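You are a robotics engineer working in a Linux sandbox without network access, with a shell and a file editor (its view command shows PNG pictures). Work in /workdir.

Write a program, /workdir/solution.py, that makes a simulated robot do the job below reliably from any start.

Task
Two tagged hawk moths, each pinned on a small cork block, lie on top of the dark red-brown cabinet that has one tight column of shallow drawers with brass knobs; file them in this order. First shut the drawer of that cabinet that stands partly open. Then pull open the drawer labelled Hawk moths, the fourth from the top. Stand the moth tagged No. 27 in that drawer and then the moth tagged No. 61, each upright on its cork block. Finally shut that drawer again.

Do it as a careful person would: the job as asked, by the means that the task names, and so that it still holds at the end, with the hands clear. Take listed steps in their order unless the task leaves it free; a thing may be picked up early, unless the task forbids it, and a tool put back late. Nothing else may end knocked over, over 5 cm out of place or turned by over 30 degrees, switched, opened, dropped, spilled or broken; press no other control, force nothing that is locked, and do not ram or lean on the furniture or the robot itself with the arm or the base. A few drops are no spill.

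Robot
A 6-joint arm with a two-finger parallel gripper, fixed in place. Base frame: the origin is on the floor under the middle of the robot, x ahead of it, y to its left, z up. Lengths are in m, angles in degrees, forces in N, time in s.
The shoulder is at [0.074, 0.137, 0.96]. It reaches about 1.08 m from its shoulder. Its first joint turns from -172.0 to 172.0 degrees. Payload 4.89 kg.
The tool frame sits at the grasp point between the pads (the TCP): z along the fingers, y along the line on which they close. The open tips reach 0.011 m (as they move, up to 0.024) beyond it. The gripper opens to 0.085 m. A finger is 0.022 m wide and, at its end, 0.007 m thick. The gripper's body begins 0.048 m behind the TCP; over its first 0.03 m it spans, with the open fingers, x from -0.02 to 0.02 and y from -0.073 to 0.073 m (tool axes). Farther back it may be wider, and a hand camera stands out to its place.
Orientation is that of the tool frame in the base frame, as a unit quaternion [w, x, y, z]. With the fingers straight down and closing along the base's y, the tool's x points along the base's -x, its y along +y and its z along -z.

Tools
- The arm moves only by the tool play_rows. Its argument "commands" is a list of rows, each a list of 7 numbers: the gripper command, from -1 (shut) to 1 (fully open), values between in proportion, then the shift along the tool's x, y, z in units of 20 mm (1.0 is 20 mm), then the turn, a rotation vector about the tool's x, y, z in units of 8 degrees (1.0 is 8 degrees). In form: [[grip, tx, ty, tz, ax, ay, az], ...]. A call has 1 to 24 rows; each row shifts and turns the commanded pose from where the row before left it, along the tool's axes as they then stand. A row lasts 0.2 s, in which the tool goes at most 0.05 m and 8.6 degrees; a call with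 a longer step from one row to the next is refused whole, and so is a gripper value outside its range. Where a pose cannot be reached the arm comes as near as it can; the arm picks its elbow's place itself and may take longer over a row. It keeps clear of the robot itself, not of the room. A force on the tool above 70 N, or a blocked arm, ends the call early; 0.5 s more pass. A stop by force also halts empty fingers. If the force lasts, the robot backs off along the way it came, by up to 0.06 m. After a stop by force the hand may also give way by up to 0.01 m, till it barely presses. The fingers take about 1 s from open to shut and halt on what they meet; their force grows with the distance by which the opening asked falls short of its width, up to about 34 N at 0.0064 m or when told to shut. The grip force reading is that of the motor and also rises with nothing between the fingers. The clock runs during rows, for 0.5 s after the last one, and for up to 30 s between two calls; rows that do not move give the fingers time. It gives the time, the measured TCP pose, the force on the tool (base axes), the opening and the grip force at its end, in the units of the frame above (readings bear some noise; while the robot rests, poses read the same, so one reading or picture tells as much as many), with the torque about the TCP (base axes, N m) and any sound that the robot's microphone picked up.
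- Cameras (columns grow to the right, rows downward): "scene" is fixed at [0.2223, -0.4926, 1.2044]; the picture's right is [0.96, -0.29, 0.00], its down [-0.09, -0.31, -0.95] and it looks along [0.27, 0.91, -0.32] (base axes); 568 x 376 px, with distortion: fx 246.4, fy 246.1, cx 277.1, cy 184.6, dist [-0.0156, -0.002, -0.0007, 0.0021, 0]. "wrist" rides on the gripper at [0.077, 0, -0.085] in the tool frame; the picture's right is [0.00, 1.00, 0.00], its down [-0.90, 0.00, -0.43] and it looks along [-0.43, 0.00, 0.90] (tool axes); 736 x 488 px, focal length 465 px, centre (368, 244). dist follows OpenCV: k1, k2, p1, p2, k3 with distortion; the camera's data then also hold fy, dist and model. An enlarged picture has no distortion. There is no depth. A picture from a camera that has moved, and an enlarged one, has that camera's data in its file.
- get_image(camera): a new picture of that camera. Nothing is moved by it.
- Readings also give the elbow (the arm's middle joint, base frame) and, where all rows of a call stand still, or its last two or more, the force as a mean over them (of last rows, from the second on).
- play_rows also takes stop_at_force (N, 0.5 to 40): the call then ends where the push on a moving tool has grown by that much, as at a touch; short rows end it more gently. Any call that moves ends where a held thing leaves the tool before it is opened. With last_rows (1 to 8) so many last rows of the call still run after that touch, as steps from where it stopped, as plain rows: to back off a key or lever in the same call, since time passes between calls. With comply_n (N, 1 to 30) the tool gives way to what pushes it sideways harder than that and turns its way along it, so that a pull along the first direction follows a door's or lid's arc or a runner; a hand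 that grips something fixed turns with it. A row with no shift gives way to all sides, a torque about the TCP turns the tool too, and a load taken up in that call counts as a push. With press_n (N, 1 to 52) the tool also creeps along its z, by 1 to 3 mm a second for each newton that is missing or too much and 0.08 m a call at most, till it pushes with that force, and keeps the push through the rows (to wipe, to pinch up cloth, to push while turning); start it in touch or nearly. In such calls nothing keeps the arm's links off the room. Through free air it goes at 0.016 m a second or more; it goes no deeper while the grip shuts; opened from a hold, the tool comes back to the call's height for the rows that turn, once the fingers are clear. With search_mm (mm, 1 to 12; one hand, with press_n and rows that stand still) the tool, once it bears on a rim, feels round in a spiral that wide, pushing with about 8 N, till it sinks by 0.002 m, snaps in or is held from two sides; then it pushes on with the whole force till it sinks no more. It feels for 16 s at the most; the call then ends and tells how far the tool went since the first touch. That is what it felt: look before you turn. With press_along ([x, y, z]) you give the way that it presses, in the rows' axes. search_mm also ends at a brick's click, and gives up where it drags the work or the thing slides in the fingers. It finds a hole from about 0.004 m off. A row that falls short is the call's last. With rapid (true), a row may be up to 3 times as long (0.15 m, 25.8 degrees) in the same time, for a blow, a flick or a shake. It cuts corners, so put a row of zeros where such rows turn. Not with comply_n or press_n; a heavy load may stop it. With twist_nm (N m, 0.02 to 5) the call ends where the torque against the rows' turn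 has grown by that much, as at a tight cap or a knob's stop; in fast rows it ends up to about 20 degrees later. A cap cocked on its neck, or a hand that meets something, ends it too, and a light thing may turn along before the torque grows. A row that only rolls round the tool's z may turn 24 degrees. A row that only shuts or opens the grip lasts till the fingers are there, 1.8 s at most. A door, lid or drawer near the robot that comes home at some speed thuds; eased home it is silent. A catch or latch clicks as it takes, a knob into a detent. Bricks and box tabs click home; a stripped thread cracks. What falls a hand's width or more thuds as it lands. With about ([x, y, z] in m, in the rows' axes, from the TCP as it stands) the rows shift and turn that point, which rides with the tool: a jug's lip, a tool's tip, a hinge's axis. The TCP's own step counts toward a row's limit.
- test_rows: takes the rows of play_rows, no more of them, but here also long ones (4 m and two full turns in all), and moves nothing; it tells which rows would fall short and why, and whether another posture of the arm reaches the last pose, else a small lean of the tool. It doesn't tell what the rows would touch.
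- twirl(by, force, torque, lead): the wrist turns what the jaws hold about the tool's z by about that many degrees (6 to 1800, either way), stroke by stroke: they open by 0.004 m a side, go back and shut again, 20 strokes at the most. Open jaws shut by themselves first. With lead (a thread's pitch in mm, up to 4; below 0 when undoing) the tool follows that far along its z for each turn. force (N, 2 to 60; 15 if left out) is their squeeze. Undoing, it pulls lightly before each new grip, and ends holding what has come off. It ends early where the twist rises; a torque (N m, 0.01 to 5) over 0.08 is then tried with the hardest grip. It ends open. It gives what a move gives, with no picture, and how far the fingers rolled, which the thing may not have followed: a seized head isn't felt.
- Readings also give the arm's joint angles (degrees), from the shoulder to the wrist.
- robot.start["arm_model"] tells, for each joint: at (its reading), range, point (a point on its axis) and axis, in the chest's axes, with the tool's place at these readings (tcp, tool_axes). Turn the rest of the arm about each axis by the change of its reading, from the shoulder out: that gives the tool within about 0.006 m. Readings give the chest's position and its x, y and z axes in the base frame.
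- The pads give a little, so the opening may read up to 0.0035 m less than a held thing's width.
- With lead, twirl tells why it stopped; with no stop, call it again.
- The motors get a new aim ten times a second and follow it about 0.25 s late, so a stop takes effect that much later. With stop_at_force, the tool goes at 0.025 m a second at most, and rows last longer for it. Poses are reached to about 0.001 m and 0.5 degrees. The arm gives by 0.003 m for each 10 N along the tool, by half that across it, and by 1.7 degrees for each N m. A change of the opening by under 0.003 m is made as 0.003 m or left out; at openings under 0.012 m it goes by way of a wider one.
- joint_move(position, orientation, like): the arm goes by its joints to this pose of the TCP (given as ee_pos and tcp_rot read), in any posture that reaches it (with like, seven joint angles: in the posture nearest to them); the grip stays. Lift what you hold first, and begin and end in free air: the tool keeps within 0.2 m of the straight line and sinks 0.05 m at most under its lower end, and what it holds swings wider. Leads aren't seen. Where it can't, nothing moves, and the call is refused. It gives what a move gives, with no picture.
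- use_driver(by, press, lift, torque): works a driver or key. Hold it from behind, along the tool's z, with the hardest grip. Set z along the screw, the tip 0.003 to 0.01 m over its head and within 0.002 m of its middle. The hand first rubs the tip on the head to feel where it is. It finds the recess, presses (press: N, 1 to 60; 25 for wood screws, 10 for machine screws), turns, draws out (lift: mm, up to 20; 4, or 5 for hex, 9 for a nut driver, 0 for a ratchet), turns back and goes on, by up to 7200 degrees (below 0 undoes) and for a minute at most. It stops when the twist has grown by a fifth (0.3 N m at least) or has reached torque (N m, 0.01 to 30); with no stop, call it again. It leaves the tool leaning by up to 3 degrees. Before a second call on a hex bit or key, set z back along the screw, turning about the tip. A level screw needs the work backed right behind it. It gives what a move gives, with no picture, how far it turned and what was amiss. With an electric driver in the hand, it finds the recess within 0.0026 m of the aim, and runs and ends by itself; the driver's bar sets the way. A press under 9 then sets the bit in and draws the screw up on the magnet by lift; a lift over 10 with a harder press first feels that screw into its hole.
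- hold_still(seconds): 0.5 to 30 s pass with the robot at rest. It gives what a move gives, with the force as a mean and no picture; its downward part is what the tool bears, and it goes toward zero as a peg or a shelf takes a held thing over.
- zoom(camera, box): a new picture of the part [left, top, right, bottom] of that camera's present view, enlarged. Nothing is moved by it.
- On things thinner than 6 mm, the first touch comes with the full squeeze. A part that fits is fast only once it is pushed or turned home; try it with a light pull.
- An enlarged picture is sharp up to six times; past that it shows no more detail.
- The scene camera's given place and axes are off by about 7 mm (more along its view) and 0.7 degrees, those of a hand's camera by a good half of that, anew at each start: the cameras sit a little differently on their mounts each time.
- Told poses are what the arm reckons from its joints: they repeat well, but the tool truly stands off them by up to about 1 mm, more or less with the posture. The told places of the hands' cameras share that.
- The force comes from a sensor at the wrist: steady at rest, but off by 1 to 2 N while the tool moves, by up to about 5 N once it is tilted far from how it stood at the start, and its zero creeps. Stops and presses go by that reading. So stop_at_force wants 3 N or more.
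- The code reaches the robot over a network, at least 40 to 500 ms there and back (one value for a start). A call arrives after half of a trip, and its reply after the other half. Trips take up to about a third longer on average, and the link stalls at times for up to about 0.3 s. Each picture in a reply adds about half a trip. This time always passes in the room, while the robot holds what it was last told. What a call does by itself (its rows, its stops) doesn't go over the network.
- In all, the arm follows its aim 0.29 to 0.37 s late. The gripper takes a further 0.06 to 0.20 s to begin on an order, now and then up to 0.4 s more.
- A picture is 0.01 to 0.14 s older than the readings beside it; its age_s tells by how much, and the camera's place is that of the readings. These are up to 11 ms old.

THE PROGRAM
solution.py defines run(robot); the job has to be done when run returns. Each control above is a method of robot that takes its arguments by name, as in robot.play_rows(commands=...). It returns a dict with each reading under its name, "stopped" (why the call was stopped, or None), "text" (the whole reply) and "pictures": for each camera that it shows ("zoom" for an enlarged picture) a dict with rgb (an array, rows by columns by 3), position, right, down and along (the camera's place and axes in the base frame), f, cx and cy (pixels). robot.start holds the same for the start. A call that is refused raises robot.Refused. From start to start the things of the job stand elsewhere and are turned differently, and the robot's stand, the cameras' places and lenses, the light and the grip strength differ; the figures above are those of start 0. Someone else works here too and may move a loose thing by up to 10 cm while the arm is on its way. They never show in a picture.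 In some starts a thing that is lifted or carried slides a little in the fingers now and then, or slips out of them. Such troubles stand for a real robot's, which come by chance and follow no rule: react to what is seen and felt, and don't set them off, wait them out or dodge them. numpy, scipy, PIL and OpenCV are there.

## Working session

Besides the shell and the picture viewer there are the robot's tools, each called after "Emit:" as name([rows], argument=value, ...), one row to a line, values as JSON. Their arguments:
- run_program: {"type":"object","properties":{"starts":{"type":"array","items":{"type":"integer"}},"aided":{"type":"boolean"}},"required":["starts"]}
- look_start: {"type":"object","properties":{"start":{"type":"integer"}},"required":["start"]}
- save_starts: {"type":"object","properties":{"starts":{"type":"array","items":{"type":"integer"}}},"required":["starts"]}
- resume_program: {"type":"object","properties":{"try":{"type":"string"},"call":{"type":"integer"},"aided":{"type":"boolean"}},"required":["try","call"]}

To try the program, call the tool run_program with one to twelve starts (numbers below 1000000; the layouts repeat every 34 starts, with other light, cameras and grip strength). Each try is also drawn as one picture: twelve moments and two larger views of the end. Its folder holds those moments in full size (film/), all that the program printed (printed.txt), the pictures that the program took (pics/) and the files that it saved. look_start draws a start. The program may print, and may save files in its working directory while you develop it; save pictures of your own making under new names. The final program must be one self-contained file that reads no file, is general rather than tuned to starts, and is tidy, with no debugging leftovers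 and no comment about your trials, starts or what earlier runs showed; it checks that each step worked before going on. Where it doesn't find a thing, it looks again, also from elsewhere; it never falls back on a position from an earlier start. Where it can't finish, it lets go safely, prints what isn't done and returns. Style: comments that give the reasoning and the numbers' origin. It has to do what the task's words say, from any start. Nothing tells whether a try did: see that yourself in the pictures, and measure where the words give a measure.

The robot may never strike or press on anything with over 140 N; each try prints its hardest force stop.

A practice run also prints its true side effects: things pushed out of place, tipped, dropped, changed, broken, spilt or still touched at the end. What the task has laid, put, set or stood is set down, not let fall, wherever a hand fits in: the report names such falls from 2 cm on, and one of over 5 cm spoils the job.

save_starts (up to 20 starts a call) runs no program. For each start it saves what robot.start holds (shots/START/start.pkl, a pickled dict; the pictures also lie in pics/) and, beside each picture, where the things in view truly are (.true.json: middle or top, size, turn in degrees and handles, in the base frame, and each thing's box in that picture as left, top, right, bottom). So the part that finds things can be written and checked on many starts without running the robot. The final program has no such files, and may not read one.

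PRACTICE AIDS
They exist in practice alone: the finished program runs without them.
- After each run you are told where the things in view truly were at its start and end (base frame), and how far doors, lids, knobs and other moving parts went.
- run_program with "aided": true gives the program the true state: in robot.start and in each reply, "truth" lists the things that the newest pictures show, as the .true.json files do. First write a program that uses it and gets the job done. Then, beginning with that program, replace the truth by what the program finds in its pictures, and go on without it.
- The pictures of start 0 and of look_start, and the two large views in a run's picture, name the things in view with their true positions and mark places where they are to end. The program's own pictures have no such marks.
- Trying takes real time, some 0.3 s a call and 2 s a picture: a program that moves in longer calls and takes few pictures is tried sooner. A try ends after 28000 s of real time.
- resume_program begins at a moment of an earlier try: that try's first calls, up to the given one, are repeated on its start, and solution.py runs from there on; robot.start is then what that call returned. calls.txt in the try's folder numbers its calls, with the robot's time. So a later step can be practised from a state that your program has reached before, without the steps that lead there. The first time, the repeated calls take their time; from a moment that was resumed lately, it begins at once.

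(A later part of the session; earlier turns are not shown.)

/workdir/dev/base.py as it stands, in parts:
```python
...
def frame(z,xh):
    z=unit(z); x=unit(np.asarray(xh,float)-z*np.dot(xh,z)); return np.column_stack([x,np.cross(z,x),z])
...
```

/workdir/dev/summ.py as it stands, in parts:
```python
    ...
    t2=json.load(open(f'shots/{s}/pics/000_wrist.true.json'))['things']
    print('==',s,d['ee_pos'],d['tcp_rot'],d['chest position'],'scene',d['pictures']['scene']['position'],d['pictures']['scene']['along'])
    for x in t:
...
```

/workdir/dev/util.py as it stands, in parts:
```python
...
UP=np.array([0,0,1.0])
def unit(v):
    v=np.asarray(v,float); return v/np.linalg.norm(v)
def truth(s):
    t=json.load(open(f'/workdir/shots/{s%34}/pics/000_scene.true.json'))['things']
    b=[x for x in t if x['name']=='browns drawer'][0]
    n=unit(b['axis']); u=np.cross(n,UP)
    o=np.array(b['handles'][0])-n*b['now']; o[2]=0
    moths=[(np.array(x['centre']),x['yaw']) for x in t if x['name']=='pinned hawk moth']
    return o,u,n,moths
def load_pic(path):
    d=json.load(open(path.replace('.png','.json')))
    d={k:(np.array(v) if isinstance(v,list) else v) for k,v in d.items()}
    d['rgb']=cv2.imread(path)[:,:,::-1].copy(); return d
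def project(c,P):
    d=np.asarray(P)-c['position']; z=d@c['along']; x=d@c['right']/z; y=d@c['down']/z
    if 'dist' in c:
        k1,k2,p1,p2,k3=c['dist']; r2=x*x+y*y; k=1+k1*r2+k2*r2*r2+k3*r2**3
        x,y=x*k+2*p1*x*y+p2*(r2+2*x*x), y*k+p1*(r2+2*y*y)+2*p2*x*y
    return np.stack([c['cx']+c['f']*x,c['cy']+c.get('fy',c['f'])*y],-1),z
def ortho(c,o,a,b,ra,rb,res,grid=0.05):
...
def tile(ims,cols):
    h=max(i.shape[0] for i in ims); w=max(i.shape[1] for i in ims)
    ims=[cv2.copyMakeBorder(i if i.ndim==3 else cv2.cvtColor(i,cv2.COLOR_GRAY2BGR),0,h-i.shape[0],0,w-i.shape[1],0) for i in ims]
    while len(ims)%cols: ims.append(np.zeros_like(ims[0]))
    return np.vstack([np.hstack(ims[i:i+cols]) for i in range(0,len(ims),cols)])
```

```bash
cd /workdir/dev && grep -v "^\[{'name" ../runs/004_start0/printed.txt | cut -c1-150 | grep -v "^chest\|^elbow\|^tcp_rot\|^joint" | sed -n 18,90p; cat > t2.py <<'E'
from util import *
L=lambda n: pickle.load(open(f'/workdir/runs/004_start0/{n}.pkl','rb'))
ims=[L(n)['pic']['rgb'][:,:,::-1] for n in ['moth45','moth10','moth90','knob_top','knob2']]+[L('drawer')['pictures']['wrist']['rgb'][:,:,::-1]]
cv2.imwrite('t.png',tile(ims,2))
ims=[]
for n,k in [('hand_x',1),('hand_xc',1),('hand_y',0)]:
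    d=L(n); ims.append(ortho(d['pic'],d['p'],d['R'][:,k],d['R'][:,2],(-0.14,0.14),(-0.32,0.04),0.0005,0.02))
cv2.imwrite('t2.png',(255*(tile(ims,3)/255)**0.7).astype('u1'))
E
python3 t2.py
```

```text
go t 29.5 err mm [-1.   0.4  2.2] deg 0.38 stop None F [-0.3, 0.0, -1.1] q [8.9, 16.7, 0.0, 98.8, 132.1, 102.1, 36.3] []
grip -1 0.0 25.7 31.7
go t 33.7 err mm [ 1.1 -0.5  0.3] deg 0.2 stop None F [-0.4, 0.8, -1.2] q [12.8, 48.3, 0.0, 107.2, 197.4, 122.0, 30.4] []
go t 35.2 err mm [-0.7 -0.  -0.2] deg 0.2 stop None F [-0.6, 1.3, -1.2] q [8.3, 59.8, 0.0, 100.1, 203.8, 119.0, 26.6] []
go t 37.1 err mm [-18.7  18.5  -0.2] deg 0.2 stop stopped in row 6: the force on the tool changed by as much as was asked; the commanded pose now lies
t: 37.1
ee_pos: [0.7841, 0.107, 0.7218]
ft_force: [-0.2, 0.9, -1.4]
torque: [-0.13, -0.17, -0.05]
finger_gap: 0.0
grip_force: 25.2
stopped in row 6: the force on the tool changed by as much as was asked; the commanded pose now lies on the row's line, as far along as the tool got
go t 38.8 err mm [-1.5  1.8  0.3] deg 0.43 stop None F [-5.7, 2.3, -0.8] q [5.5, 60.6, 0.0, 97.3, 202.7, 116.7, 24.6] []
n 0.11066619048833756 Fn 5.656854249492381
go t 40.4 err mm [-0.   0.2 -0.2] deg 0.24 stop None F [-4.1, 4.0, -0.7] q [4.4, 61.4, 0.0, 95.3, 202.2, 116.4, 23.6] []
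n 0.09284709960243652 Fn 5.727564927611035
go t 42.0 err mm [-0.   0.1 -0.1] deg 0.24 stop None F [-3.6, 3.4, -2.0] q [3.1, 62.0, 0.0, 93.6, 201.3, 115.5, 22.6] []
n 0.07495729803841691 Fn 4.949747468305833
go t 43.7 err mm [ 0.1 -0.1  0.3] deg 0.35 stop None F [-6.4, 1.8, 0.6] q [1.8, 62.6, 0.0, 91.9, 200.7, 114.2, 21.9] []
n 0.05685536444004128 Fn 5.798275605729691
go t 45.3 err mm [ 0.4  0.1 -0.4] deg 0.5 stop None F [-5.5, 1.9, -0.8] q [0.6, 63.1, 0.0, 89.7, 198.8, 113.7, 20.8] []
n 0.03868272016354701 Fn 5.232590180780452
go t 47.0 err mm [ 1.5 -1.5 -0.1] deg 0.39 stop None F [-0.5, 0.5, -1.3] q [-0.8, 64.0, 0.0, 87.6, 198.7, 112.2, 19.5] []
n 0.01860088757784906 Fn 0.7071067811865476
go t 49.2 err mm [-13.1  13.4  -0.2] deg 0.49 stop stopped in row 7: the force on the tool changed by as much as was asked; the commanded pose now lie
t: 49.2
ee_pos: [0.8689, 0.0236, 0.7214]
ft_force: [-1.5, 0.7, -0.7]
torque: [-0.07, -0.19, 0.04]
finger_gap: 0.0
grip_force: 25.7
stopped in row 7: the force on the tool changed by as much as was asked; the commanded pose now lies on the row's line, as far along as the tool got
n 0.00735788975698296
go t 50.6 err mm [0.1 0.  0. ] deg 0.42 stop None F [-0.2, 0.1, -0.7] q [4.1, 61.7, 0.0, 94.6, 201.8, 116.3, 23.7] []
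grip 0.1 0.0469 0.0 52.3
go t 53.7 err mm [ 0.5 -0.5 -0.1] deg 0.34 stop None F [-1.1, 0.3, -1.4] q [9.1, 72.5, 0.0, 75.1, 188.2, 132.2, 37.8] []
knob [287, 182, 452, 292] 4.44 times; it has an f, cx and cy of its own
go t 57.9 err mm [ 0.   0.6 -1. ] deg 0.3 stop None F [-1.0, 0.3, -1.2] q [5.7, 79.4, 0.0, 65.6, 188.0, 129.8, 34.4] []
knob2 [233, 253, 503, 433] 2.71 times; it has an f, cx and cy of its own
grip -1 0.0216 34.0 60.3
knob3 [232, 253, 502, 433] 2.71 times; it has an f, cx and cy of its own
go t 63.0 err mm [ 1.1 -1.4  0.2] deg 0.5 stop None F [4.4, -1.1, -1.1] q [8.7, 76.8, 0.0, 72.0, 189.3, 131.4, 37.8] []
n 0.06116871580527923 Fn -3.889087296526012 0.0216
go t 65.1 err mm [-0.5  0.2 -0.2] deg 0.27 stop None F [5.6, 0.3, -1.5] q [12.3, 75.2, 0.0, 77.0, 191.0, 134.0, 41.1] []
n 0.11172685066011742 Fn -3.747665940288702 0.0216
go t 67.1 err mm [ 0.9 -0.7  0.1] deg 0.09 stop None F [4.8, 0.4, -1.7] q [15.8, 73.2, 0.0, 81.6, 190.1, 136.0, 45.5] []
n 0.1606586399182265 Fn -3.111269837220809 0.0216
go t 69.1 err mm [-0.5  0.4  0. ] deg 0.31 stop None F [4.6, -0.9, -2.3] q [19.8, 71.6, 0.0, 85.4, 188.7, 138.2, 50.4] []
n 0.21135819612930196 Fn -3.8890872965260113 0.0216
go t 71.2 err mm [ 0.1 -0.2 -0.1] deg 0.46 stop None F [3.8, -1.5, -1.6] q [24.1, 70.4, 0.0, 88.1, 186.3, 140.8, 55.9] []
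n 0.26120922420295356 Fn -3.747665940288702 0.0216
go t 73.2 err mm [-0.   0.   0.1] deg 0.17 stop None F [3.4, -2.1, -1.1] q [28.3, 68.7, 0.0, 90.7, 182.2, 142.2, 61.9] []
n 0.31127238431096116 Fn -3.8890872965260117 0.0216
grip 0.1 0.0473 0.0 75.1
go t 76.3 err mm [-1.4  1.7  0.2] deg 0.0 stop None F [-0.4, 0.3, -0.9] q [32.1, 61.4, 0.0, 95.3, 174.8, 143.5, 67.6] []
go t 78.1 err mm [ 0.4 -0.2  1.1] deg 0.1 stop None F [0.4, 0.2, -2.4] q [32.1, 38.4, 0.0, 99.1, 155.6, 143.4, 67.7] []
grip 1 0.0851 0.0 79.8
go t 82.6 err mm [ 0.7 -0.4 -0.8] deg 0.18 stop None F [-0.9, -0.5, 0.3] q [1.3, 25.8, 0.0, 78.5, 102.7, 79.9, 45.6] []
```

View /workdir/dev/t.png

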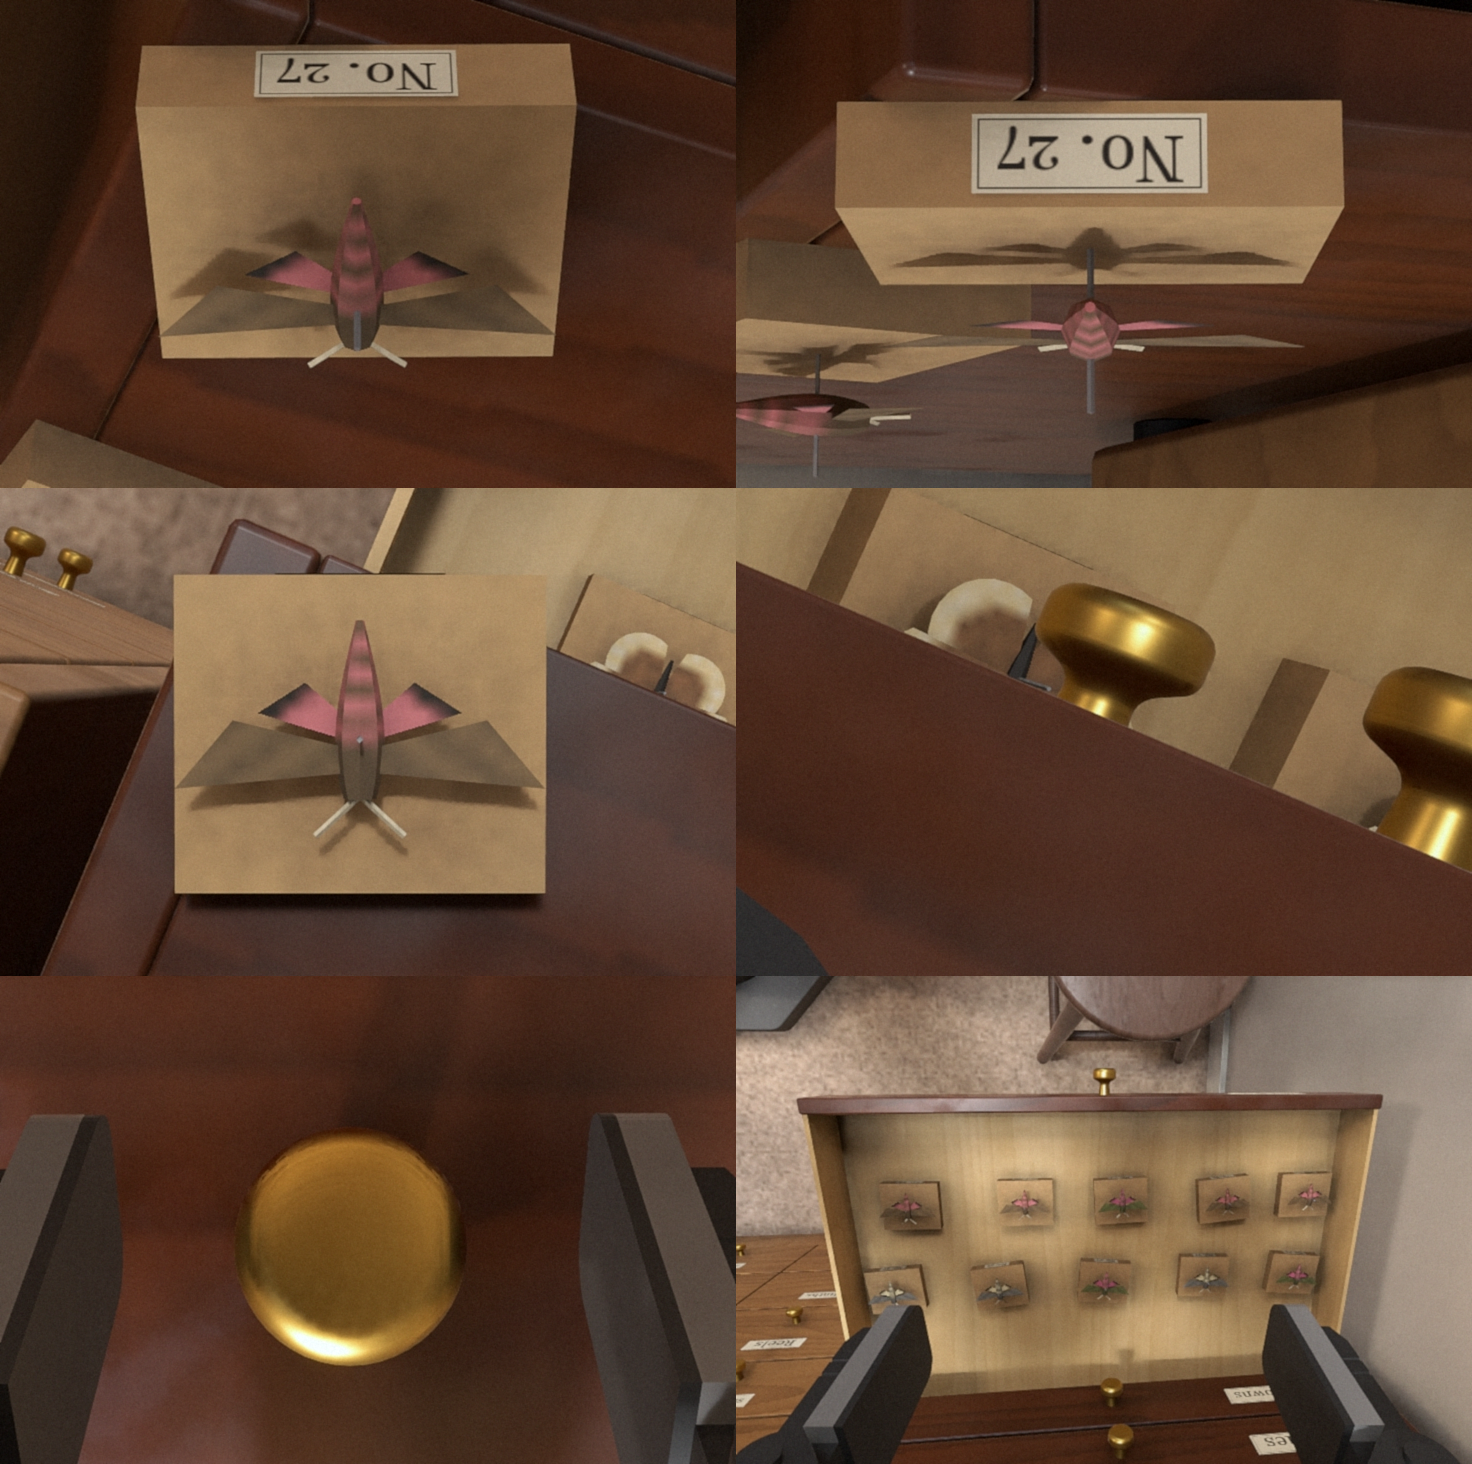

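View /workdir/dev/t2.png

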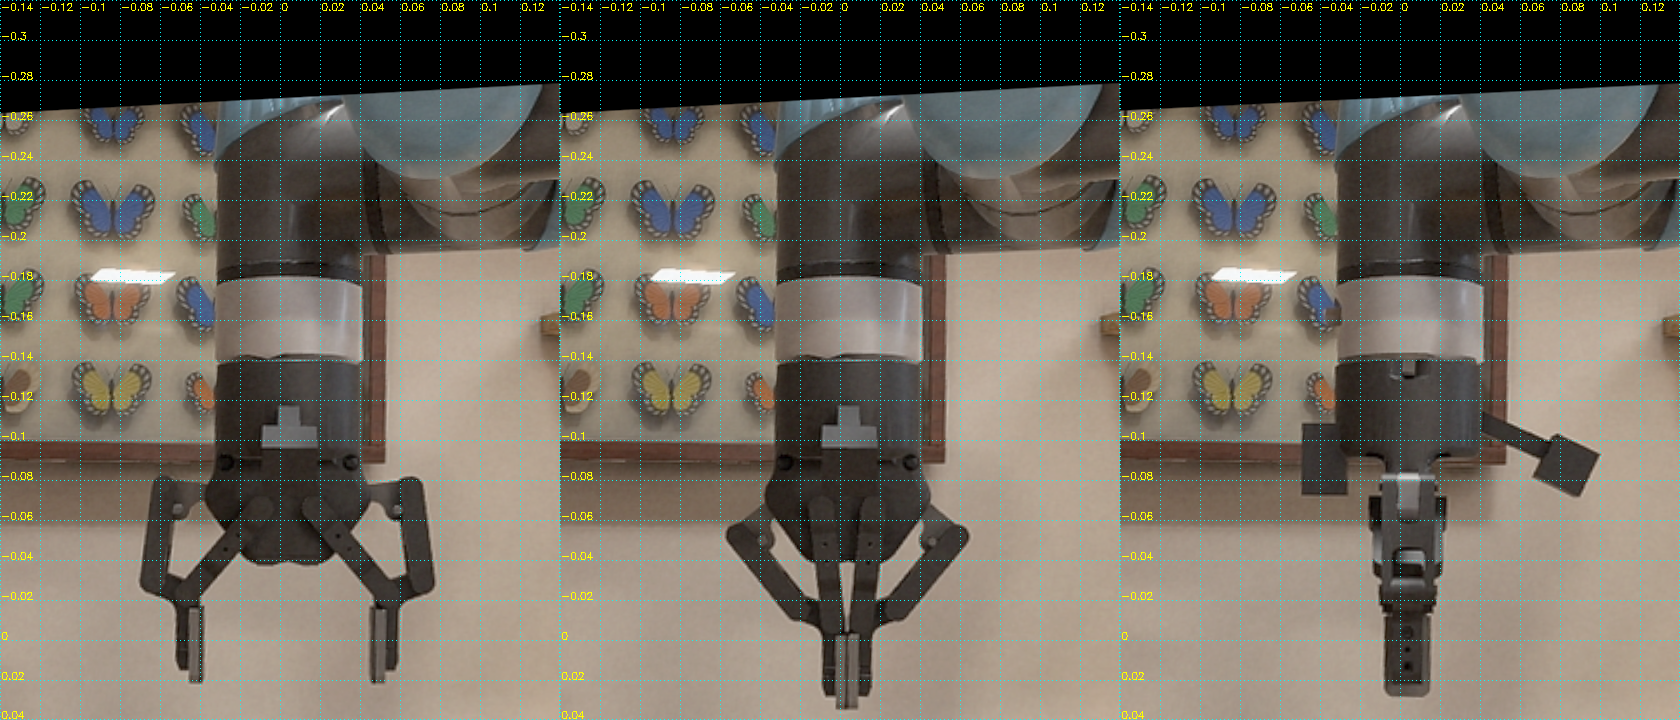

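```bash
cd /workdir/dev && cat > t3.py <<'E'
from util import *
import sys
# boxes in cabinet frame: u0,u1,n0,n1,z0,z1
B={'cab':(-0.28,0.28,-0.465,-0.016,0,0.888),'cham':(-0.13,0.17,-0.329,-0.115,0.888,1.068),'oak':(-1.08,-0.295,-0.45,-0.05,0,0.876),
'micro':(-0.59,-0.41,-0.329,-0.129,0.876,1.231),'shelf':(-0.9,0.3,-0.5,-0.3,1.355,1.38),'frame':(0.33,0.38,0.0,0.45,1.3,1.75),
'bench':(-0.55,0.35,0.78,2.0,0.77,0.82),'stool':(-0.05,0.25,0.38,0.68,0,0.46),'wall':(0.38,0.381,-0.5,1.0,0,0.01),'bshelf':(0.15,0.38,0.85,2,1.4,1.43)}
RB={'plate':(-0.2,0.2,-0.15,0.15,0.75,0.797),'col':(-0.08,0.08,-0.08,0.08,0,0.75),'mast':(-0.19,-0.13,-0.03,0.03,0.8,1.6)}
exec(open('boxes.py').read()) if os.path.exists('boxes.py') else None
def draw(c,im,o,u,n,b,col,S):
    for i in range(3):
        for a in (0,1):
            for bb in (0,1):
                t=np.linspace(0,1,60); P=np.zeros((60,3)); j,k=[x for x in range(3) if x!=i]
                P[:,i]=b[2*i]+t*(b[2*i+1]-b[2*i]); P[:,j]=b[2*j+a]; P[:,k]=b[2*k+bb]
                X=o+P[:,:1]*u+P[:,1:2]*n+P[:,2:]*UP
                uv,z=project(c,X); d=X-c['position']; ok=z>0.5*np.linalg.norm(d,axis=1)
                for m in range(59):
                    if ok[m] and ok[m+1]: cv2.line(im,tuple((uv[m]*S).astype(int)),tuple((uv[m+1]*S).astype(int)),col,1)
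ims=[]
for s in map(int,sys.argv[1:]):
    o,u,n,m=truth(s); c=load_pic(f'/workdir/shots/{s}/pics/000_scene.png'); S=1.5
    im=cv2.resize((255*(c['rgb'][:,:,::-1]/255)**0.7).astype('u1'),None,fx=S,fy=S,interpolation=cv2.INTER_CUBIC)
    for k,b in B.items(): draw(c,im,o,u,n,b,(0,255,0),S)
    for k,b in RB.items(): draw(c,im,np.zeros(3),np.array([1,0,0]),np.array([0,1,0]),b,(0,255,255),S)
    ims.append(im)
cv2.imwrite('t.png',tile(ims,2))
E
python3 t3.py 26 24 0 29 7 2
```

```text
(no output)
```

View /workdir/dev/t.png

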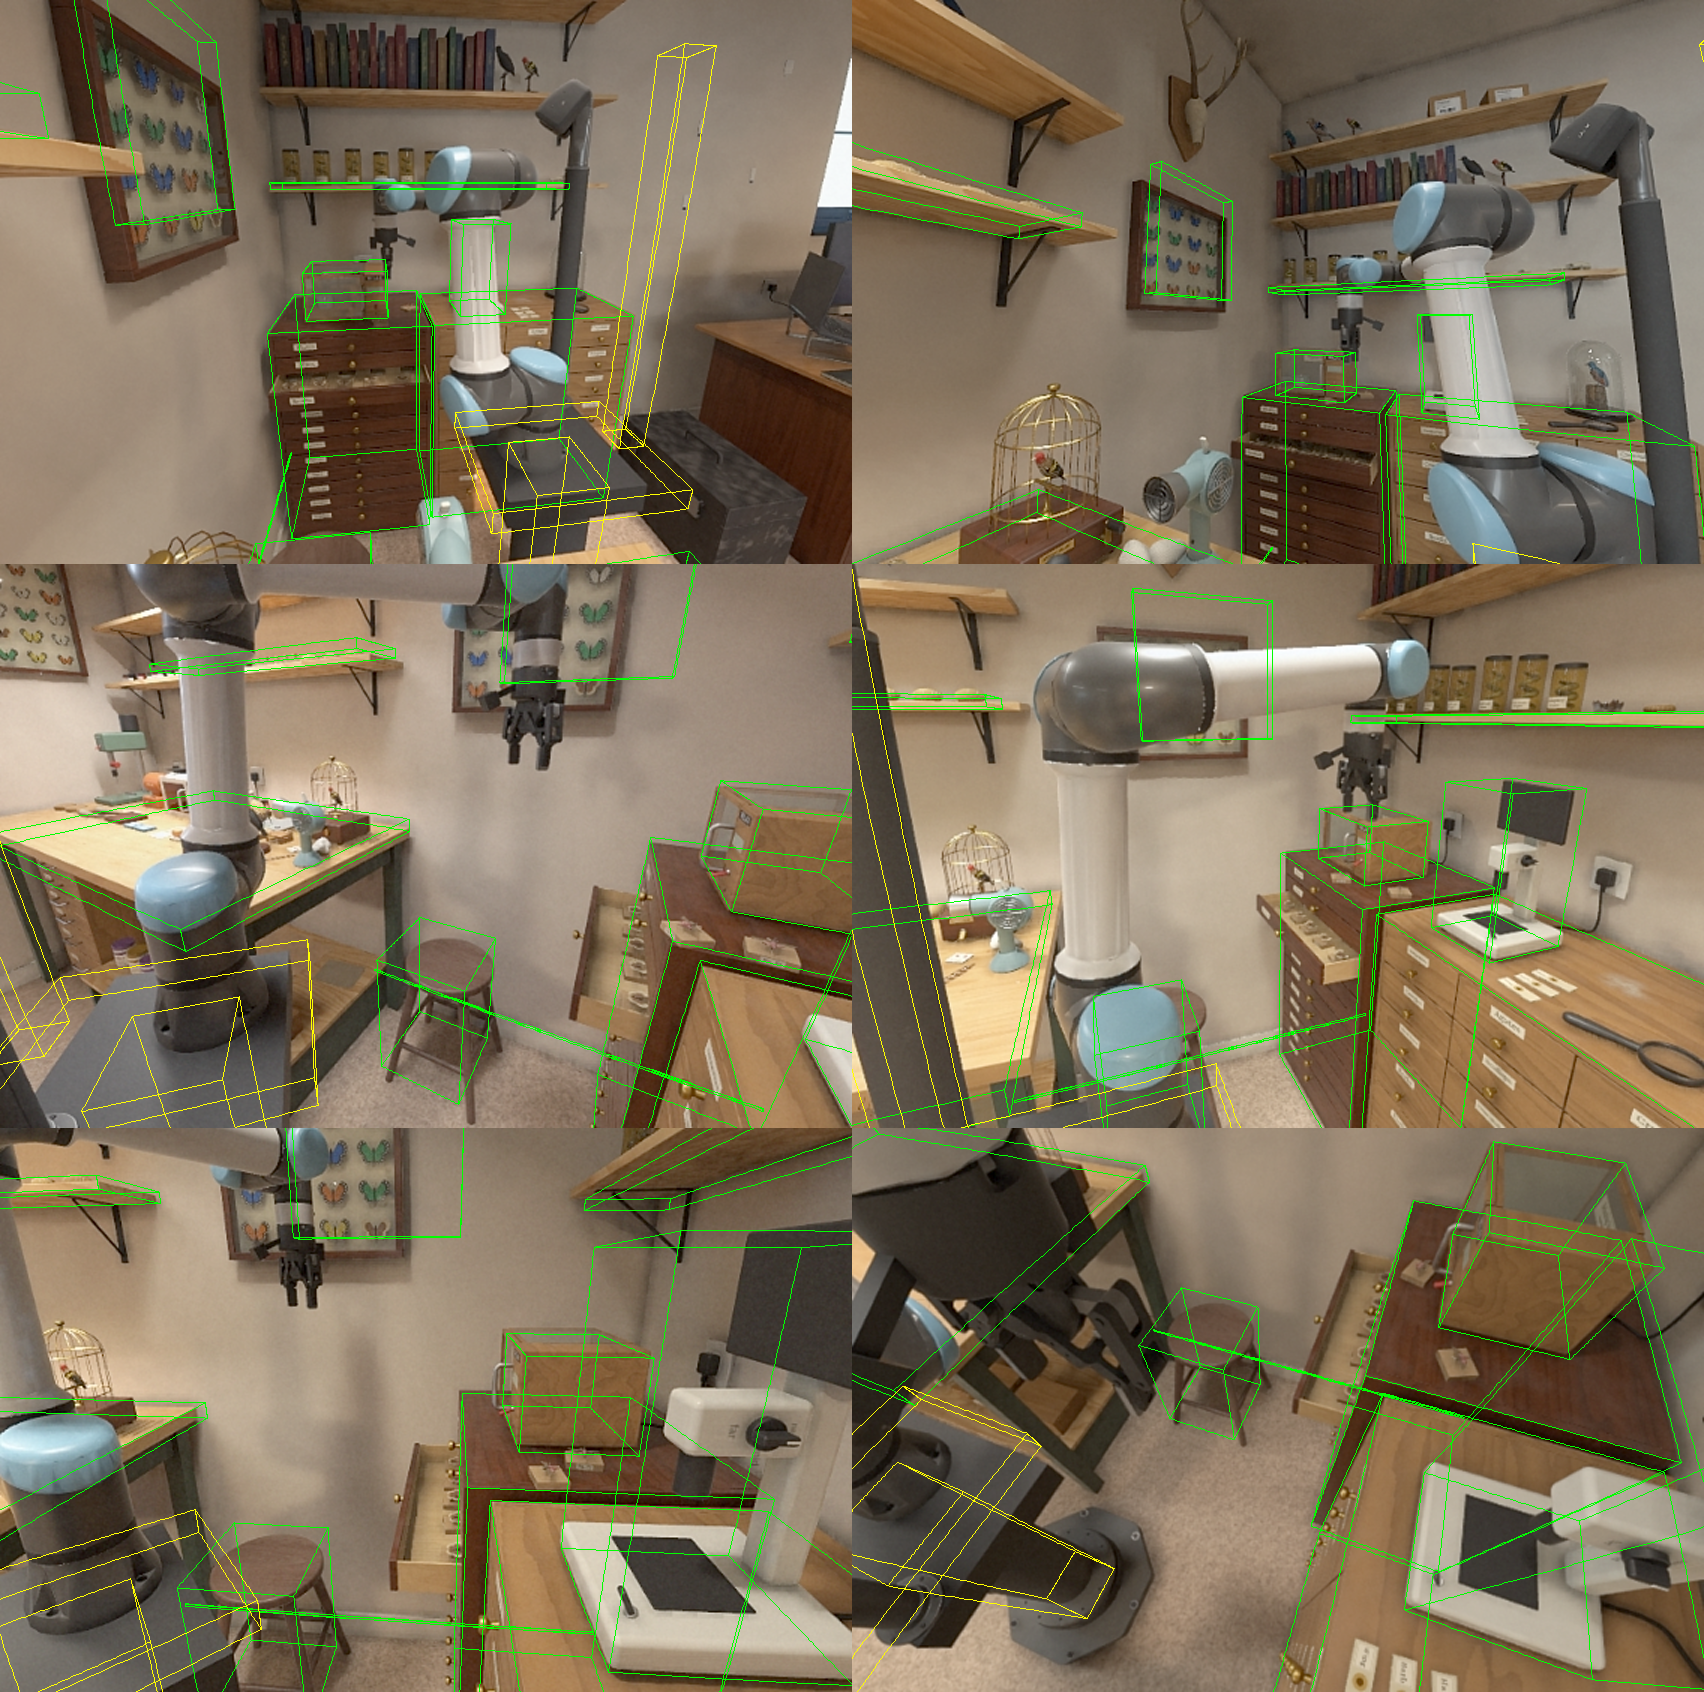

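```bash
cd /workdir/dev && cat > t4.py <<'E'
from util import *
def ray(s,x,y,S=1.5):
    c=load_pic(f'/workdir/shots/{s}/pics/000_scene.png')
    K=np.array([[c['f'],0,c['cx']],[0,c['fy'],c['cy']],[0,0,1]])
    a,b=cv2.undistortPoints(np.array([[[x/S,y/S]]],float),K,c['dist']).ravel()
    return c['position'],unit(c['along']+a*c['right']+b*c['down'])
def loc(s,x,y,cab):
    p,d=ray(s,x,y)
    if cab:
        o,u,n,_=truth(s); M=np.array([u,n,UP]); p=M@(p-o); d=M@d
    return p,d
def atz(s,x,y,z,cab=False):
    p,d=loc(s,x,y,cab); return np.round(p+d*(z-p[2])/d[2],3)
def tri(obs,cab=False):
    A=np.zeros((3,3)); b=np.zeros(3)
    for s,x,y in obs:
        p,d=loc(s,x,y,cab); M=np.eye(3)-np.outer(d,d); A+=M; b+=M@p
    return np.round(np.linalg.solve(A,b),3)
print('plate',atz(26,503,503,0.797),atz(26,646,478,0.797),atz(0,289,388,0.797),'mast',atz(0,45,560,0.797),atz(2,880-852,1600-1128,0.797))
print('mast top',tri([(26,580,105),(24,1628-852,125)]), tri([(26,578,170),(24,1640-852,203)]),'head',tri([(26,550,112),(24,1570-852,150)]))
print('frame lower corners',tri([(26,138,275),(24,1140-852,312),(0,452,712-564),(7,224,1258-1128)],1),tri([(26,238,240),(24,1225-852,311),(0,611,710-564),(7,405,1259-1128),(29,1247-852,758-564)],1))
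print('bshelf corner',tri([(24,1116-852,232),(0,402,662-564),(29,1030-852,705-564)],1),tri([(24,1020-852,243),(29,1008-852,708-564)],1))
print('bracket',tri([(24,1002-852,303),(0,377,714-564),(7,125,1262-1128),(29,990-852,762-564)],1))
print('shelf corner',tri([(26,262,186),(24,1268-852,293),(7,572,1193-1128),(29,1355-852,722-564)],1),'bracket',tri([(26,312,224),(7,682,1260-1128),(29,1418-852,762-564)],1))
print('stool',tri([(0,449,962-564),(7,268,1572-1128),(2,1215-852,1332-1128)],1))
print('micro screen',tri([(29,1503-852,783-564),(7,745,1238-1128)],1),'head',tri([(29,1489-852,849-564),(7,668,1395-1128),(2,1556-852,1478-1128)],1))
print('wall foot',atz(0,540,1040-564,0,1),atz(7,400,1620-1128,0,1),atz(29,1240-852,1052-564,0,1))
E
python3 t4.py
```

```text
plate [0.175 0.131 0.797] [-0.131  0.111  0.797] [0.166 0.119 0.797] mast [-0.081 -0.128  0.797] [-0.087 -0.129  0.797]
mast top [-0.087 -0.183  1.554] [-0.091 -0.179  1.408] head [-0.007 -0.181  1.531]
frame lower corners [0.258 0.593 1.234] [0.277 0.13  1.235]
bshelf corner [0.197 0.738 1.396] [0.401 0.837 1.399]
bracket [0.303 0.903 1.236]
shelf corner [ 0.305 -0.29   1.369] bracket [ 0.182 -0.504  1.218]
stool [0.173 0.531 0.356]
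micro screen [-0.466 -0.239  1.233] head [-0.508 -0.17   1.1  ]
wall foot [0.339 0.195 0.   ] [0.39  0.181 0.   ] [0.352 0.136 0.   ]
```

```bash
cd /workdir && mkdir -p dev/src && cat > dev/src/a_head.py <<'E'
"""File two pinned hawk moths in the fourth drawer of the insect cabinet.

The hand camera finds the cabinet by its column of labels.  From then on all
places are in the cabinet's frame: the origin is on the floor under the shut
knobs, x runs along the front toward the labels, y points out of the front and
z up.  Lengths are in m, forces in N and angles in degrees unless marked.
"""
import itertools
from collections import namedtuple

import cv2
import numpy as np
from scipy.optimize import least_squares
from scipy.spatial.transform import Rotation

ALONG, OUT, UP = np.eye(3)

# The cabinet, measured in rectified pictures of its front and top.
TOP_Z = 0.888
HALF_WIDTH = 0.28
FRONT_Y, BACK_Y = -0.019, -0.465
DRAWER_Z = 0.839 - 0.066 * np.arange(12)    # middle of each front, from the top
TRAVEL = 0.346                              # how far a drawer can come out
LABEL_X, LABEL_SIZE = 0.158, (0.077, 0.024)
KNOB_RADIUS = 0.011                         # its head is centred on y = 0
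INSIDE_X, INSIDE_Y = 0.256, -0.034          # inner side walls, inner front wall
FLOOR_DROP, RIM_RISE = 0.027, 0.032         # a drawer's floor and rim from DRAWER_Z

# A specimen, measured in enlarged pictures.  Its own x runs from wing tip to wing
# tip, its y toward the head; the tag is on the block's face under the tail.
BLOCK = np.array([0.056, 0.048, 0.012])
WING_Z, PIN_Z = 0.020, 0.033                # above the block's foot

# The job.
HAWK_MOTHS = 3                              # the fourth drawer from the top
TAG_ORDER = ("27", "61")

# The hand camera's place and its right, down and view axes in the tool frame.
CAMERA_AT = np.array([0.077, 0.0, -0.085])
CAMERA_AXES = np.array([[0.0, -0.9025, -0.4308], [1.0, 0.0, 0.0], [0.0, -0.4308, 0.9025]])
FULL_GAP = 0.085


class Trouble(Exception):
    """A step did not work out."""


# ---------------------------------------------------------------- geometry

def unit(v):
    v = np.asarray(v, float)
    return v / np.linalg.norm(v, axis=-1, keepdims=True)


def dot(a, b):
    return np.sum(a * b, axis=-1)


def wrap(angle):
    return (angle + 180.0) % 360.0 - 180.0


def turn_about(axis, angle):
    """Rotation matrices for one angle or for a list of them."""
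    return Rotation.from_rotvec(np.radians(angle)[..., None] * axis).as_matrix()


def angle_between(rot_a, rot_b):
    return np.degrees(Rotation.from_matrix(np.swapaxes(rot_a, -1, -2) @ rot_b).magnitude())


def tool_axes(fingers, closing):
    """Tool orientations from the fingers' direction and the line they close on."""
    return np.stack([np.cross(closing, fingers), closing, fingers], axis=-1)


def combinations(*choices):
    """All combinations of the choices, as one array for each kind of choice."""
    return [a.ravel() for a in np.meshgrid(*choices, indexing="ij")]


def straight(pos_a, rot_a, pos_b, rot_b, step=0.01, turn=3.0):
    """Poses along a straight line, both ends included."""
    spin = Rotation.from_matrix(rot_a.T @ rot_b).as_rotvec()
    count = max(np.linalg.norm(pos_b - pos_a) / step, np.degrees(np.linalg.norm(spin)) / turn, 1)
    share = np.linspace(0, 1, int(np.ceil(count)) + 1)[:, None]
    return pos_a + share * (pos_b - pos_a), rot_a @ Rotation.from_rotvec(share * spin).as_matrix()


E
cat > dev/src/b_model.py <<'E'
# ---------------------------------------------------------------- the robot's body

def tip_reach(gap):
    """How far the finger tips reach past the TCP: 0.011 open and 0.024 shut.

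    In between they swing on the gripper's 0.057 m links."""
    return 0.011 + 0.92 * (np.sqrt(0.0571 ** 2 - (gap / 2 - 0.005) ** 2) - 0.043)


def hand_balls(gap):
    """Balls (x, y, z, radius) in the tool frame that cover the fingers, and the rest."""
    half, tip, share = gap / 2, tip_reach(gap), gap / FULL_GAP
    fingers, body = [], []
    for side in (-1, 1):
        fingers += [(x, side * (half + 0.004), tip - 0.004, 0.0045) for x in (-0.007, 0, 0.007)]
        fingers += [(x, side * (half + 0.007), tip - back, 0.0075)
                    for x in (-0.005, 0.005) for back in (0.013, 0.023, 0.033)]
        knuckle = np.array([0, side * (half + 0.020), tip - 0.048, 0.013])
        crank = np.array([0, side * (0.052 + 0.004 * share), -0.060 - 0.026 * share, 0.013])
        body += list(np.linspace(knuckle, crank, 4))
        body += [(x, side * (0.5 * half + 0.012), -0.056, 0.015) for x in (-0.007, 0.007)]
        body.append((0, side * 0.018, -0.077, 0.027))
    body += [(0, 0, z, 0.042) for z in (-0.115, -0.14, -0.165)]
    # The camera, its strut, and the connector box opposite.
    body += [(0.079, 0, -0.096, 0.022), (0.052, 0, -0.112, 0.011), (-0.042, 0, -0.10, 0.024)]
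    return np.array(fingers), np.array(body)


def box(x0, x1, y0, y1, z0, z1):
    """An obstacle as middle, half sizes and turn about the vertical."""
    return np.array([x0 + x1, y0 + y1, z0 + z1, x1 - x0, y1 - y0, z1 - z0, 0]) / 2


def box_distances(points, boxes):
    """Distance from each point to each box, below zero inside; boxes are the last axis."""
    boxes = np.asarray(boxes, np.float32)
    dx, dy, dz = (points[..., i, None].astype(np.float32) - boxes[:, i] for i in range(3))
    cos, sin = np.cos(np.radians(boxes[:, 6])), np.sin(np.radians(boxes[:, 6]))
    a = np.abs(cos * dx + sin * dy) - boxes[:, 3]
    b = np.abs(cos * dy - sin * dx) - boxes[:, 4]
    c = np.abs(dz) - boxes[:, 5]
    outside = np.sqrt(np.maximum(a, 0) ** 2 + np.maximum(b, 0) ** 2 + np.maximum(c, 0) ** 2)
    return outside + np.minimum(np.maximum(np.maximum(a, b), c), 0)


class Body:
    """The arm's kinematics and its distance from things.

    Joints are base, shoulder, elbow and the three of the wrist.  The arm stays in
    the posture it starts in (elbow up, wrist not flipped), where each tool pose has
    one solution.  Poses are in the work frame, given by origin and axes."""

    # In the base frame, from the scene camera's pictures: plate, column, foot, and
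    # the camera mast in three pieces.
    STAND = np.array([box(-0.14, 0.175, -0.14, 0.135, 0.74, 0.80), box(-0.08, 0.08, -0.08, 0.08, 0, 0.74),
                      box(-0.01, 0.13, -0.07, 0.07, 0.80, 1.03)])
    MAST = np.array([box(-0.115, -0.06, -0.18, -0.10, 0.8, 1.1), box(-0.115, -0.065, -0.205, -0.13, 1.1, 1.58),
                     box(-0.09, 0.0, -0.21, -0.15, 1.49, 1.58)])

    def __init__(self, start):
        model = start["arm_model"]
        real = [i for i, axis in enumerate(model["axis"]) if any(axis)]
        point = np.array(model["point"])[real] + start["chest position"]
        axis = np.array(model["axis"])[real]
        self.pivot = np.array([*point[0, :2], point[1, 2]])
        self.shoulder_side, self.elbow_side, self.wrist_side = (point[[1, 2, 4]] - self.pivot) @ axis[1]
        self.upper, self.fore = np.linalg.norm(np.cross(point[2:4] - point[1:3], axis[1]), axis=1)
        self.wrist = abs((point[5] - point[4]) @ axis[4])
        self.hand = (np.add(model["tcp"], start["chest position"]) - point[4]) @ axis[5]
        # Stay some degrees inside the joints' ranges, and away from the stretched
        # elbow and the straight wrist, where small moves need fast joints.
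        self.low, self.high = (np.array(model["range"])[real] + [7, -7]).T
        self.low[4], self.high[4] = 20, 160
        self.origin, self.axes = np.zeros(3), np.eye(3)

    def _links(self, joints):
        """Shoulder, elbow, both wrist joints, wrist centre, TCP and tool axes (base frame)."""
        base, shoulder, elbow, bend, swing, roll = np.radians(joints).T[..., None]
        ahead, side = np.cos(base) * ALONG + np.sin(base) * OUT, np.cos(base) * OUT - np.sin(base) * ALONG
        top = self.pivot + self.upper * (np.sin(shoulder) * ahead + np.cos(shoulder) * UP)
        end = top + self.fore * (np.sin(shoulder + elbow) * ahead + np.cos(shoulder + elbow) * UP)
        pitch = shoulder + elbow - bend
        link = np.cos(pitch) * ahead - np.sin(pitch) * UP
        fingers = np.cos(swing) * side + np.sin(swing) * np.cross(side, link)
        x_axis = -np.cos(roll) * link - np.sin(roll) * np.cross(fingers, link)
        centre = end + self.wrist_side * side + self.wrist * link
        points = (self.pivot + self.shoulder_side * side, top + self.shoulder_side * side,
                  top + self.elbow_side * side, end + self.elbow_side * side,
                  end + self.wrist_side * side, centre, centre + self.hand * fingers)
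        return points, tool_axes(fingers, np.cross(fingers, x_axis))

    def pose(self, joints):
        points, rot = self._links(joints)
        return (points[-1] - self.origin) @ self.axes, self.axes.T @ rot

    def joints(self, pos, rot):
        """Joint angles for tool poses; NaN where the arm is too short."""
        pos, rot = pos @ self.axes.T + self.origin, self.axes @ rot
        fingers = rot[..., 2]
        centre = pos - self.hand * fingers - self.pivot
        with np.errstate(invalid="ignore"):
            base = (np.arctan2(centre[..., 1], centre[..., 0])
                    - np.arcsin(self.wrist_side / np.hypot(centre[..., 0], centre[..., 1])))
            ahead = np.stack([np.cos(base), np.sin(base), 0 * base], axis=-1)
            side = np.cross(UP, ahead)
            link = unit(np.cross(fingers, side))
            end = centre - self.wrist * link
            far, high = dot(end, ahead), end[..., 2]
            elbow = np.arccos((far ** 2 + high ** 2 - self.upper ** 2 - self.fore ** 2)
                              / (2 * self.upper * self.fore))
            shoulder = np.arctan2(far, high) - np.arctan2(self.fore * np.sin(elbow),
                                                          self.upper + self.fore * np.cos(elbow))
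            bend = shoulder + elbow - np.arctan2(-link[..., 2], dot(link, ahead))
            swing = np.arccos(dot(fingers, side))
            roll = np.arctan2(dot(link, rot[..., 1]), -dot(link, rot[..., 0]))
        bend = (bend + np.pi / 2) % (2 * np.pi) - np.pi / 2
        return np.degrees(np.stack([base, shoulder, elbow, bend, swing, roll], axis=-1))

    def slack(self, joints):
        """Degrees left to the nearest limit of any joint; below zero if out of reach."""
        return np.nan_to_num(np.minimum(joints - self.low, self.high - joints).min(axis=-1), nan=-99.0)

    def clearance(self, joints, gap, obstacles, touching=(), load=None):
        """Least distance of arm and hand from the obstacles and the robot, per posture.

        The fingers and the load (balls in the tool frame) may come up to the
        obstacles named in touching.  A posture out of reach gets -1."""
        joints = np.atleast_2d(joints)
        fingers, body = hand_balls(gap)
        if load is not None:
            fingers = np.vstack([fingers, load])
        result = np.full(len(joints), -1.0)
        valid = np.flatnonzero(self.slack(joints) >= 0)
        for chunk in np.array_split(valid, len(valid) // 200 + 1):
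            if len(chunk):
                result[chunk] = self._clearance(joints[chunk], fingers, body, obstacles, touching)
        return result

    def _clearance(self, joints, fingers, body, obstacles, touching):
        (shoulder, top, elbow, end, wrist, centre, tcp), rot = self._links(joints)
        # Each link as a row of balls: ends, count, radius, overhang at both ends.
        rows = ((shoulder, top, 8, 0.066, 0), (elbow, elbow + 0.2 * (end - elbow), 2, 0.066, 0),
                (elbow, end, 9, 0.048, 0), (end, wrist, 4, 0.052, 0.1), (wrist, centre, 3, 0.052, 0.15),
                (centre, centre + 0.2 * (tcp - centre), 3, 0.048, 0.3))
        balls = np.concatenate([a[:, None] + np.linspace(-over, 1 + over, count)[:, None] * (b - a)[:, None]
                                for a, b, count, _, over in rows]
                               + [tcp[:, None] + np.vstack([body, fingers])[:, :3] @ np.swapaxes(rot, 1, 2)], axis=1)
        radii = np.concatenate([np.full(row[2], row[3]) for row in rows] + [body[:, 3], fingers[:, 3]])
        arm = sum(row[2] for row in rows[:3])
        hand = sum(row[2] for row in rows)
        bulk = slice(hand, hand + len(body))
        apart = np.linalg.norm(balls[:, :arm, None] - balls[:, None, bulk], axis=-1)
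        gaps = [apart - radii[:arm, None] - radii[bulk],
                box_distances(balls[:, arm:], self.STAND) - radii[arm:, None] - 0.015,
                box_distances(balls, self.MAST) - radii[:, None] + 0.02]
        if obstacles:
            room = box_distances((balls - self.origin) @ self.axes, list(obstacles.values())) - radii[:, None]
            room[:, :hand] -= 0.01      # the links' shapes are known less well than the hand's
            room[:, -len(fingers):, [name in touching for name in obstacles]] = 1
            gaps.append(room)
        return np.min([g.min(axis=(1, 2)) for g in gaps], axis=0)


# ---------------------------------------------------------------- the room

# What stands on and around the cabinet, in its frame, from triangulated pictures.
FURNITURE = {
    "cabinet": box(-HALF_WIDTH, HALF_WIDTH, BACK_Y, FRONT_Y, 0, TOP_Z),
    "chamber": box(-0.131, 0.171, -0.33, -0.114, TOP_Z, 1.069),
    "chamber handle": box(-0.050, -0.036, -0.115, -0.076, 0.925, 1.04),
    "chamber switch": box(-0.100, -0.080, -0.115, -0.085, 0.93, 0.965),
    "oak cabinet": box(-1.2, -0.295, -0.46, -0.045, 0, 0.876),
    "oak knobs": box(-1.2, -0.36, -0.05, -0.015, 0, 0.81),
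    "microscope": box(-0.60, -0.40, -0.34, -0.12, 0.876, 1.12),
    "microscope screen": box(-0.60, -0.40, -0.34, -0.21, 1.12, 1.24),
    "bell jar": box(-1.2, -0.80, -0.46, -0.15, 0.876, 1.2),
    "back wall": box(-2, 1, -1, -0.47, 0, 2.5),
    "back shelves": box(-1.2, 0.4, -0.5, -0.28, 1.34, 2.5),
    "shelf bracket": box(0.15, 0.22, -0.5, -0.32, 1.2, 1.36),
    "side wall": box(0.32, 1, -1, 2, 0, 2.5),
    "wall case": box(0.25, 0.4, 0.11, 0.61, 1.22, 1.8),
    "side shelves": box(0.12, 0.4, 0.72, 2, 1.22, 2.5),
    "bench": box(-0.58, 0.4, 0.76, 2, 0, 0.83),
    "things on the bench": box(-0.26, 0.4, 0.76, 2, 0.83, 1.11),
    "stool": box(-0.10, 0.30, 0.34, 0.72, 0, 0.48),
}


def cabinet_obstacles(openings):
    """The furniture with the knobs and with the drawers as far out as given."""
    things = dict(FURNITURE)
    for index, (z, out) in enumerate(zip(DRAWER_Z, openings)):
        things["knob", index] = box(-KNOB_RADIUS, KNOB_RADIUS, FRONT_Y + out, out + 0.006,
                                    z - KNOB_RADIUS, z + KNOB_RADIUS)
        if out > 0.005:
            low, floor, rim, side = z - RIM_RISE, z - FLOOR_DROP, z + RIM_RISE, INSIDE_X + 0.011
            things["front", index] = box(-side, side, INSIDE_Y + out, FRONT_Y + out, low, rim)
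            things["floor", index] = box(-side, side, FRONT_Y, FRONT_Y + out, low, floor)
            things["left", index] = box(INSIDE_X, side, FRONT_Y, FRONT_Y + out, low, rim)
            things["right", index] = box(-side, -INSIDE_X, FRONT_Y, FRONT_Y + out, low, rim)
    return things


E
cat > dev/t5.py <<'E'
import pickle,re,time
exec(open('src/a_head.py').read()+open('src/b_model.py').read())
st=pickle.load(open('../shots/0/start.pkl','rb')); b=Body(st)
print({k:v for k,v in b.__dict__.items()})
def Rq(q): return Rotation.from_quat([*q[1:],q[0]]).as_matrix()
for s in range(0,34,3):
    d=pickle.load(open(f'../shots/{s}/start.pkl','rb')); b=Body(d)
    q=b.joints(np.array(d['ee_pos']),Rq(d['tcp_rot'])); p,R=b.pose(q)
    print(s,np.round(q-np.delete(d['joint angles'],2),2),np.round(p-d['ee_pos'],5),angle_between(R,Rq(d['tcp_rot'])).round(3),b.clearance(q,0.085,{}))
print(b.joints(np.array([0.6297, 0.2217, 1.0559]),Rq([0.22, 0.305, 0.926, -0.029])),[15.1, 9.2, 0.0, 101.6, 130.8, 106.5, 48.7])
Q=np.random.uniform([-60,0,20,60,40,-150],[60,60,120,200,140,150],(5000,6)); t=time.time(); c=b.clearance(Q,0.06,cabinet_obstacles([0.1]+[0]*11)); print(time.time()-t)
print(np.abs(b.joints(*b.pose(Q))-Q).max())
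E
cd dev && python3 t5.py
```

```text
{'pivot': array([0.0598, 0.    , 0.96  ]), 'shoulder_side': np.float64(0.13800089000000001), 'elbow_side': np.float64(0.007029399999999999), 'wrist_side': np.float64(0.13398896), 'upper': np.float64(0.4250391958205013), 'fore': np.float64(0.3920055498295208), 'wrist': np.float64(0.10003020000000003), 'hand': np.float64(0.24208673), 'low': array([-163.,  -88.,    9.,  -59.,   20., -168.]), 'high': array([163., 105., 157., 266., 160., 168.]), 'origin': array([0., 0., 0.]), 'axes': array([[1., 0., 0.],
       [0., 1., 0.],
       [0., 0., 1.]])}
0 [ 0.03  0.07 -0.08 -0.11  0.    0.03] [0. 0. 0.] 0.0 [0.08907299]
3 [-0.02  0.02 -0.03 -0.01  0.   -0.02] [-0.  0.  0.] 0.0 [0.08915878]
6 [ 0.01 -0.   -0.05  0.07 -0.02  0.02] [-0.  0.  0.] 0.0 [0.0509428]
9 [ 0.02 -0.01  0.02  0.04  0.01  0.02] [-0.  0.  0.] 0.0 [0.02941294]
12 [-0.   -0.01 -0.02  0.   -0.01 -0.02] [0. 0. 0.] 0.0 [0.08928557]
15 [-0.01  0.04 -0.05 -0.12  0.03  0.09] [ 0. -0.  0.] 0.0 [0.04814759]
18 [ 0.04 -0.01 -0.01 -0.    0.02 -0.06] [-0.  0. -0.] 0.0 [0.08909775]
21 [ 0.04  0.02 -0.07 -0.05  0.    0.04] [0. 0. 0.] 0.0 [0.0647473]
24 [-0.04  0.03  0.03  0.06  0.   -0.04] [0. 0. 0.] 0.0 [0.0889883]
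27 [ 0.06  0.06 -0.1  -0.04  0.    0.06] [-0. -0.  0.] 0.0 [0.08898092]
30 [-0.    0.04 -0.09 -0.07 -0.01 -0.01] [0. 0. 0.] 0.0 [0.08133701]
33 [-0.   -0.03  0.04  0.    0.   -0.  ] [0. 0. 0.] 0.0 [0.08906908]
[ 15.11506117   9.21845336 101.62848809 130.80403448 106.44595168
  48.66318338] [15.1, 9.2, 0.0, 101.6, 130.8, 106.5, 48.7]
0.5257241725921631
3.339550858072471e-13
```

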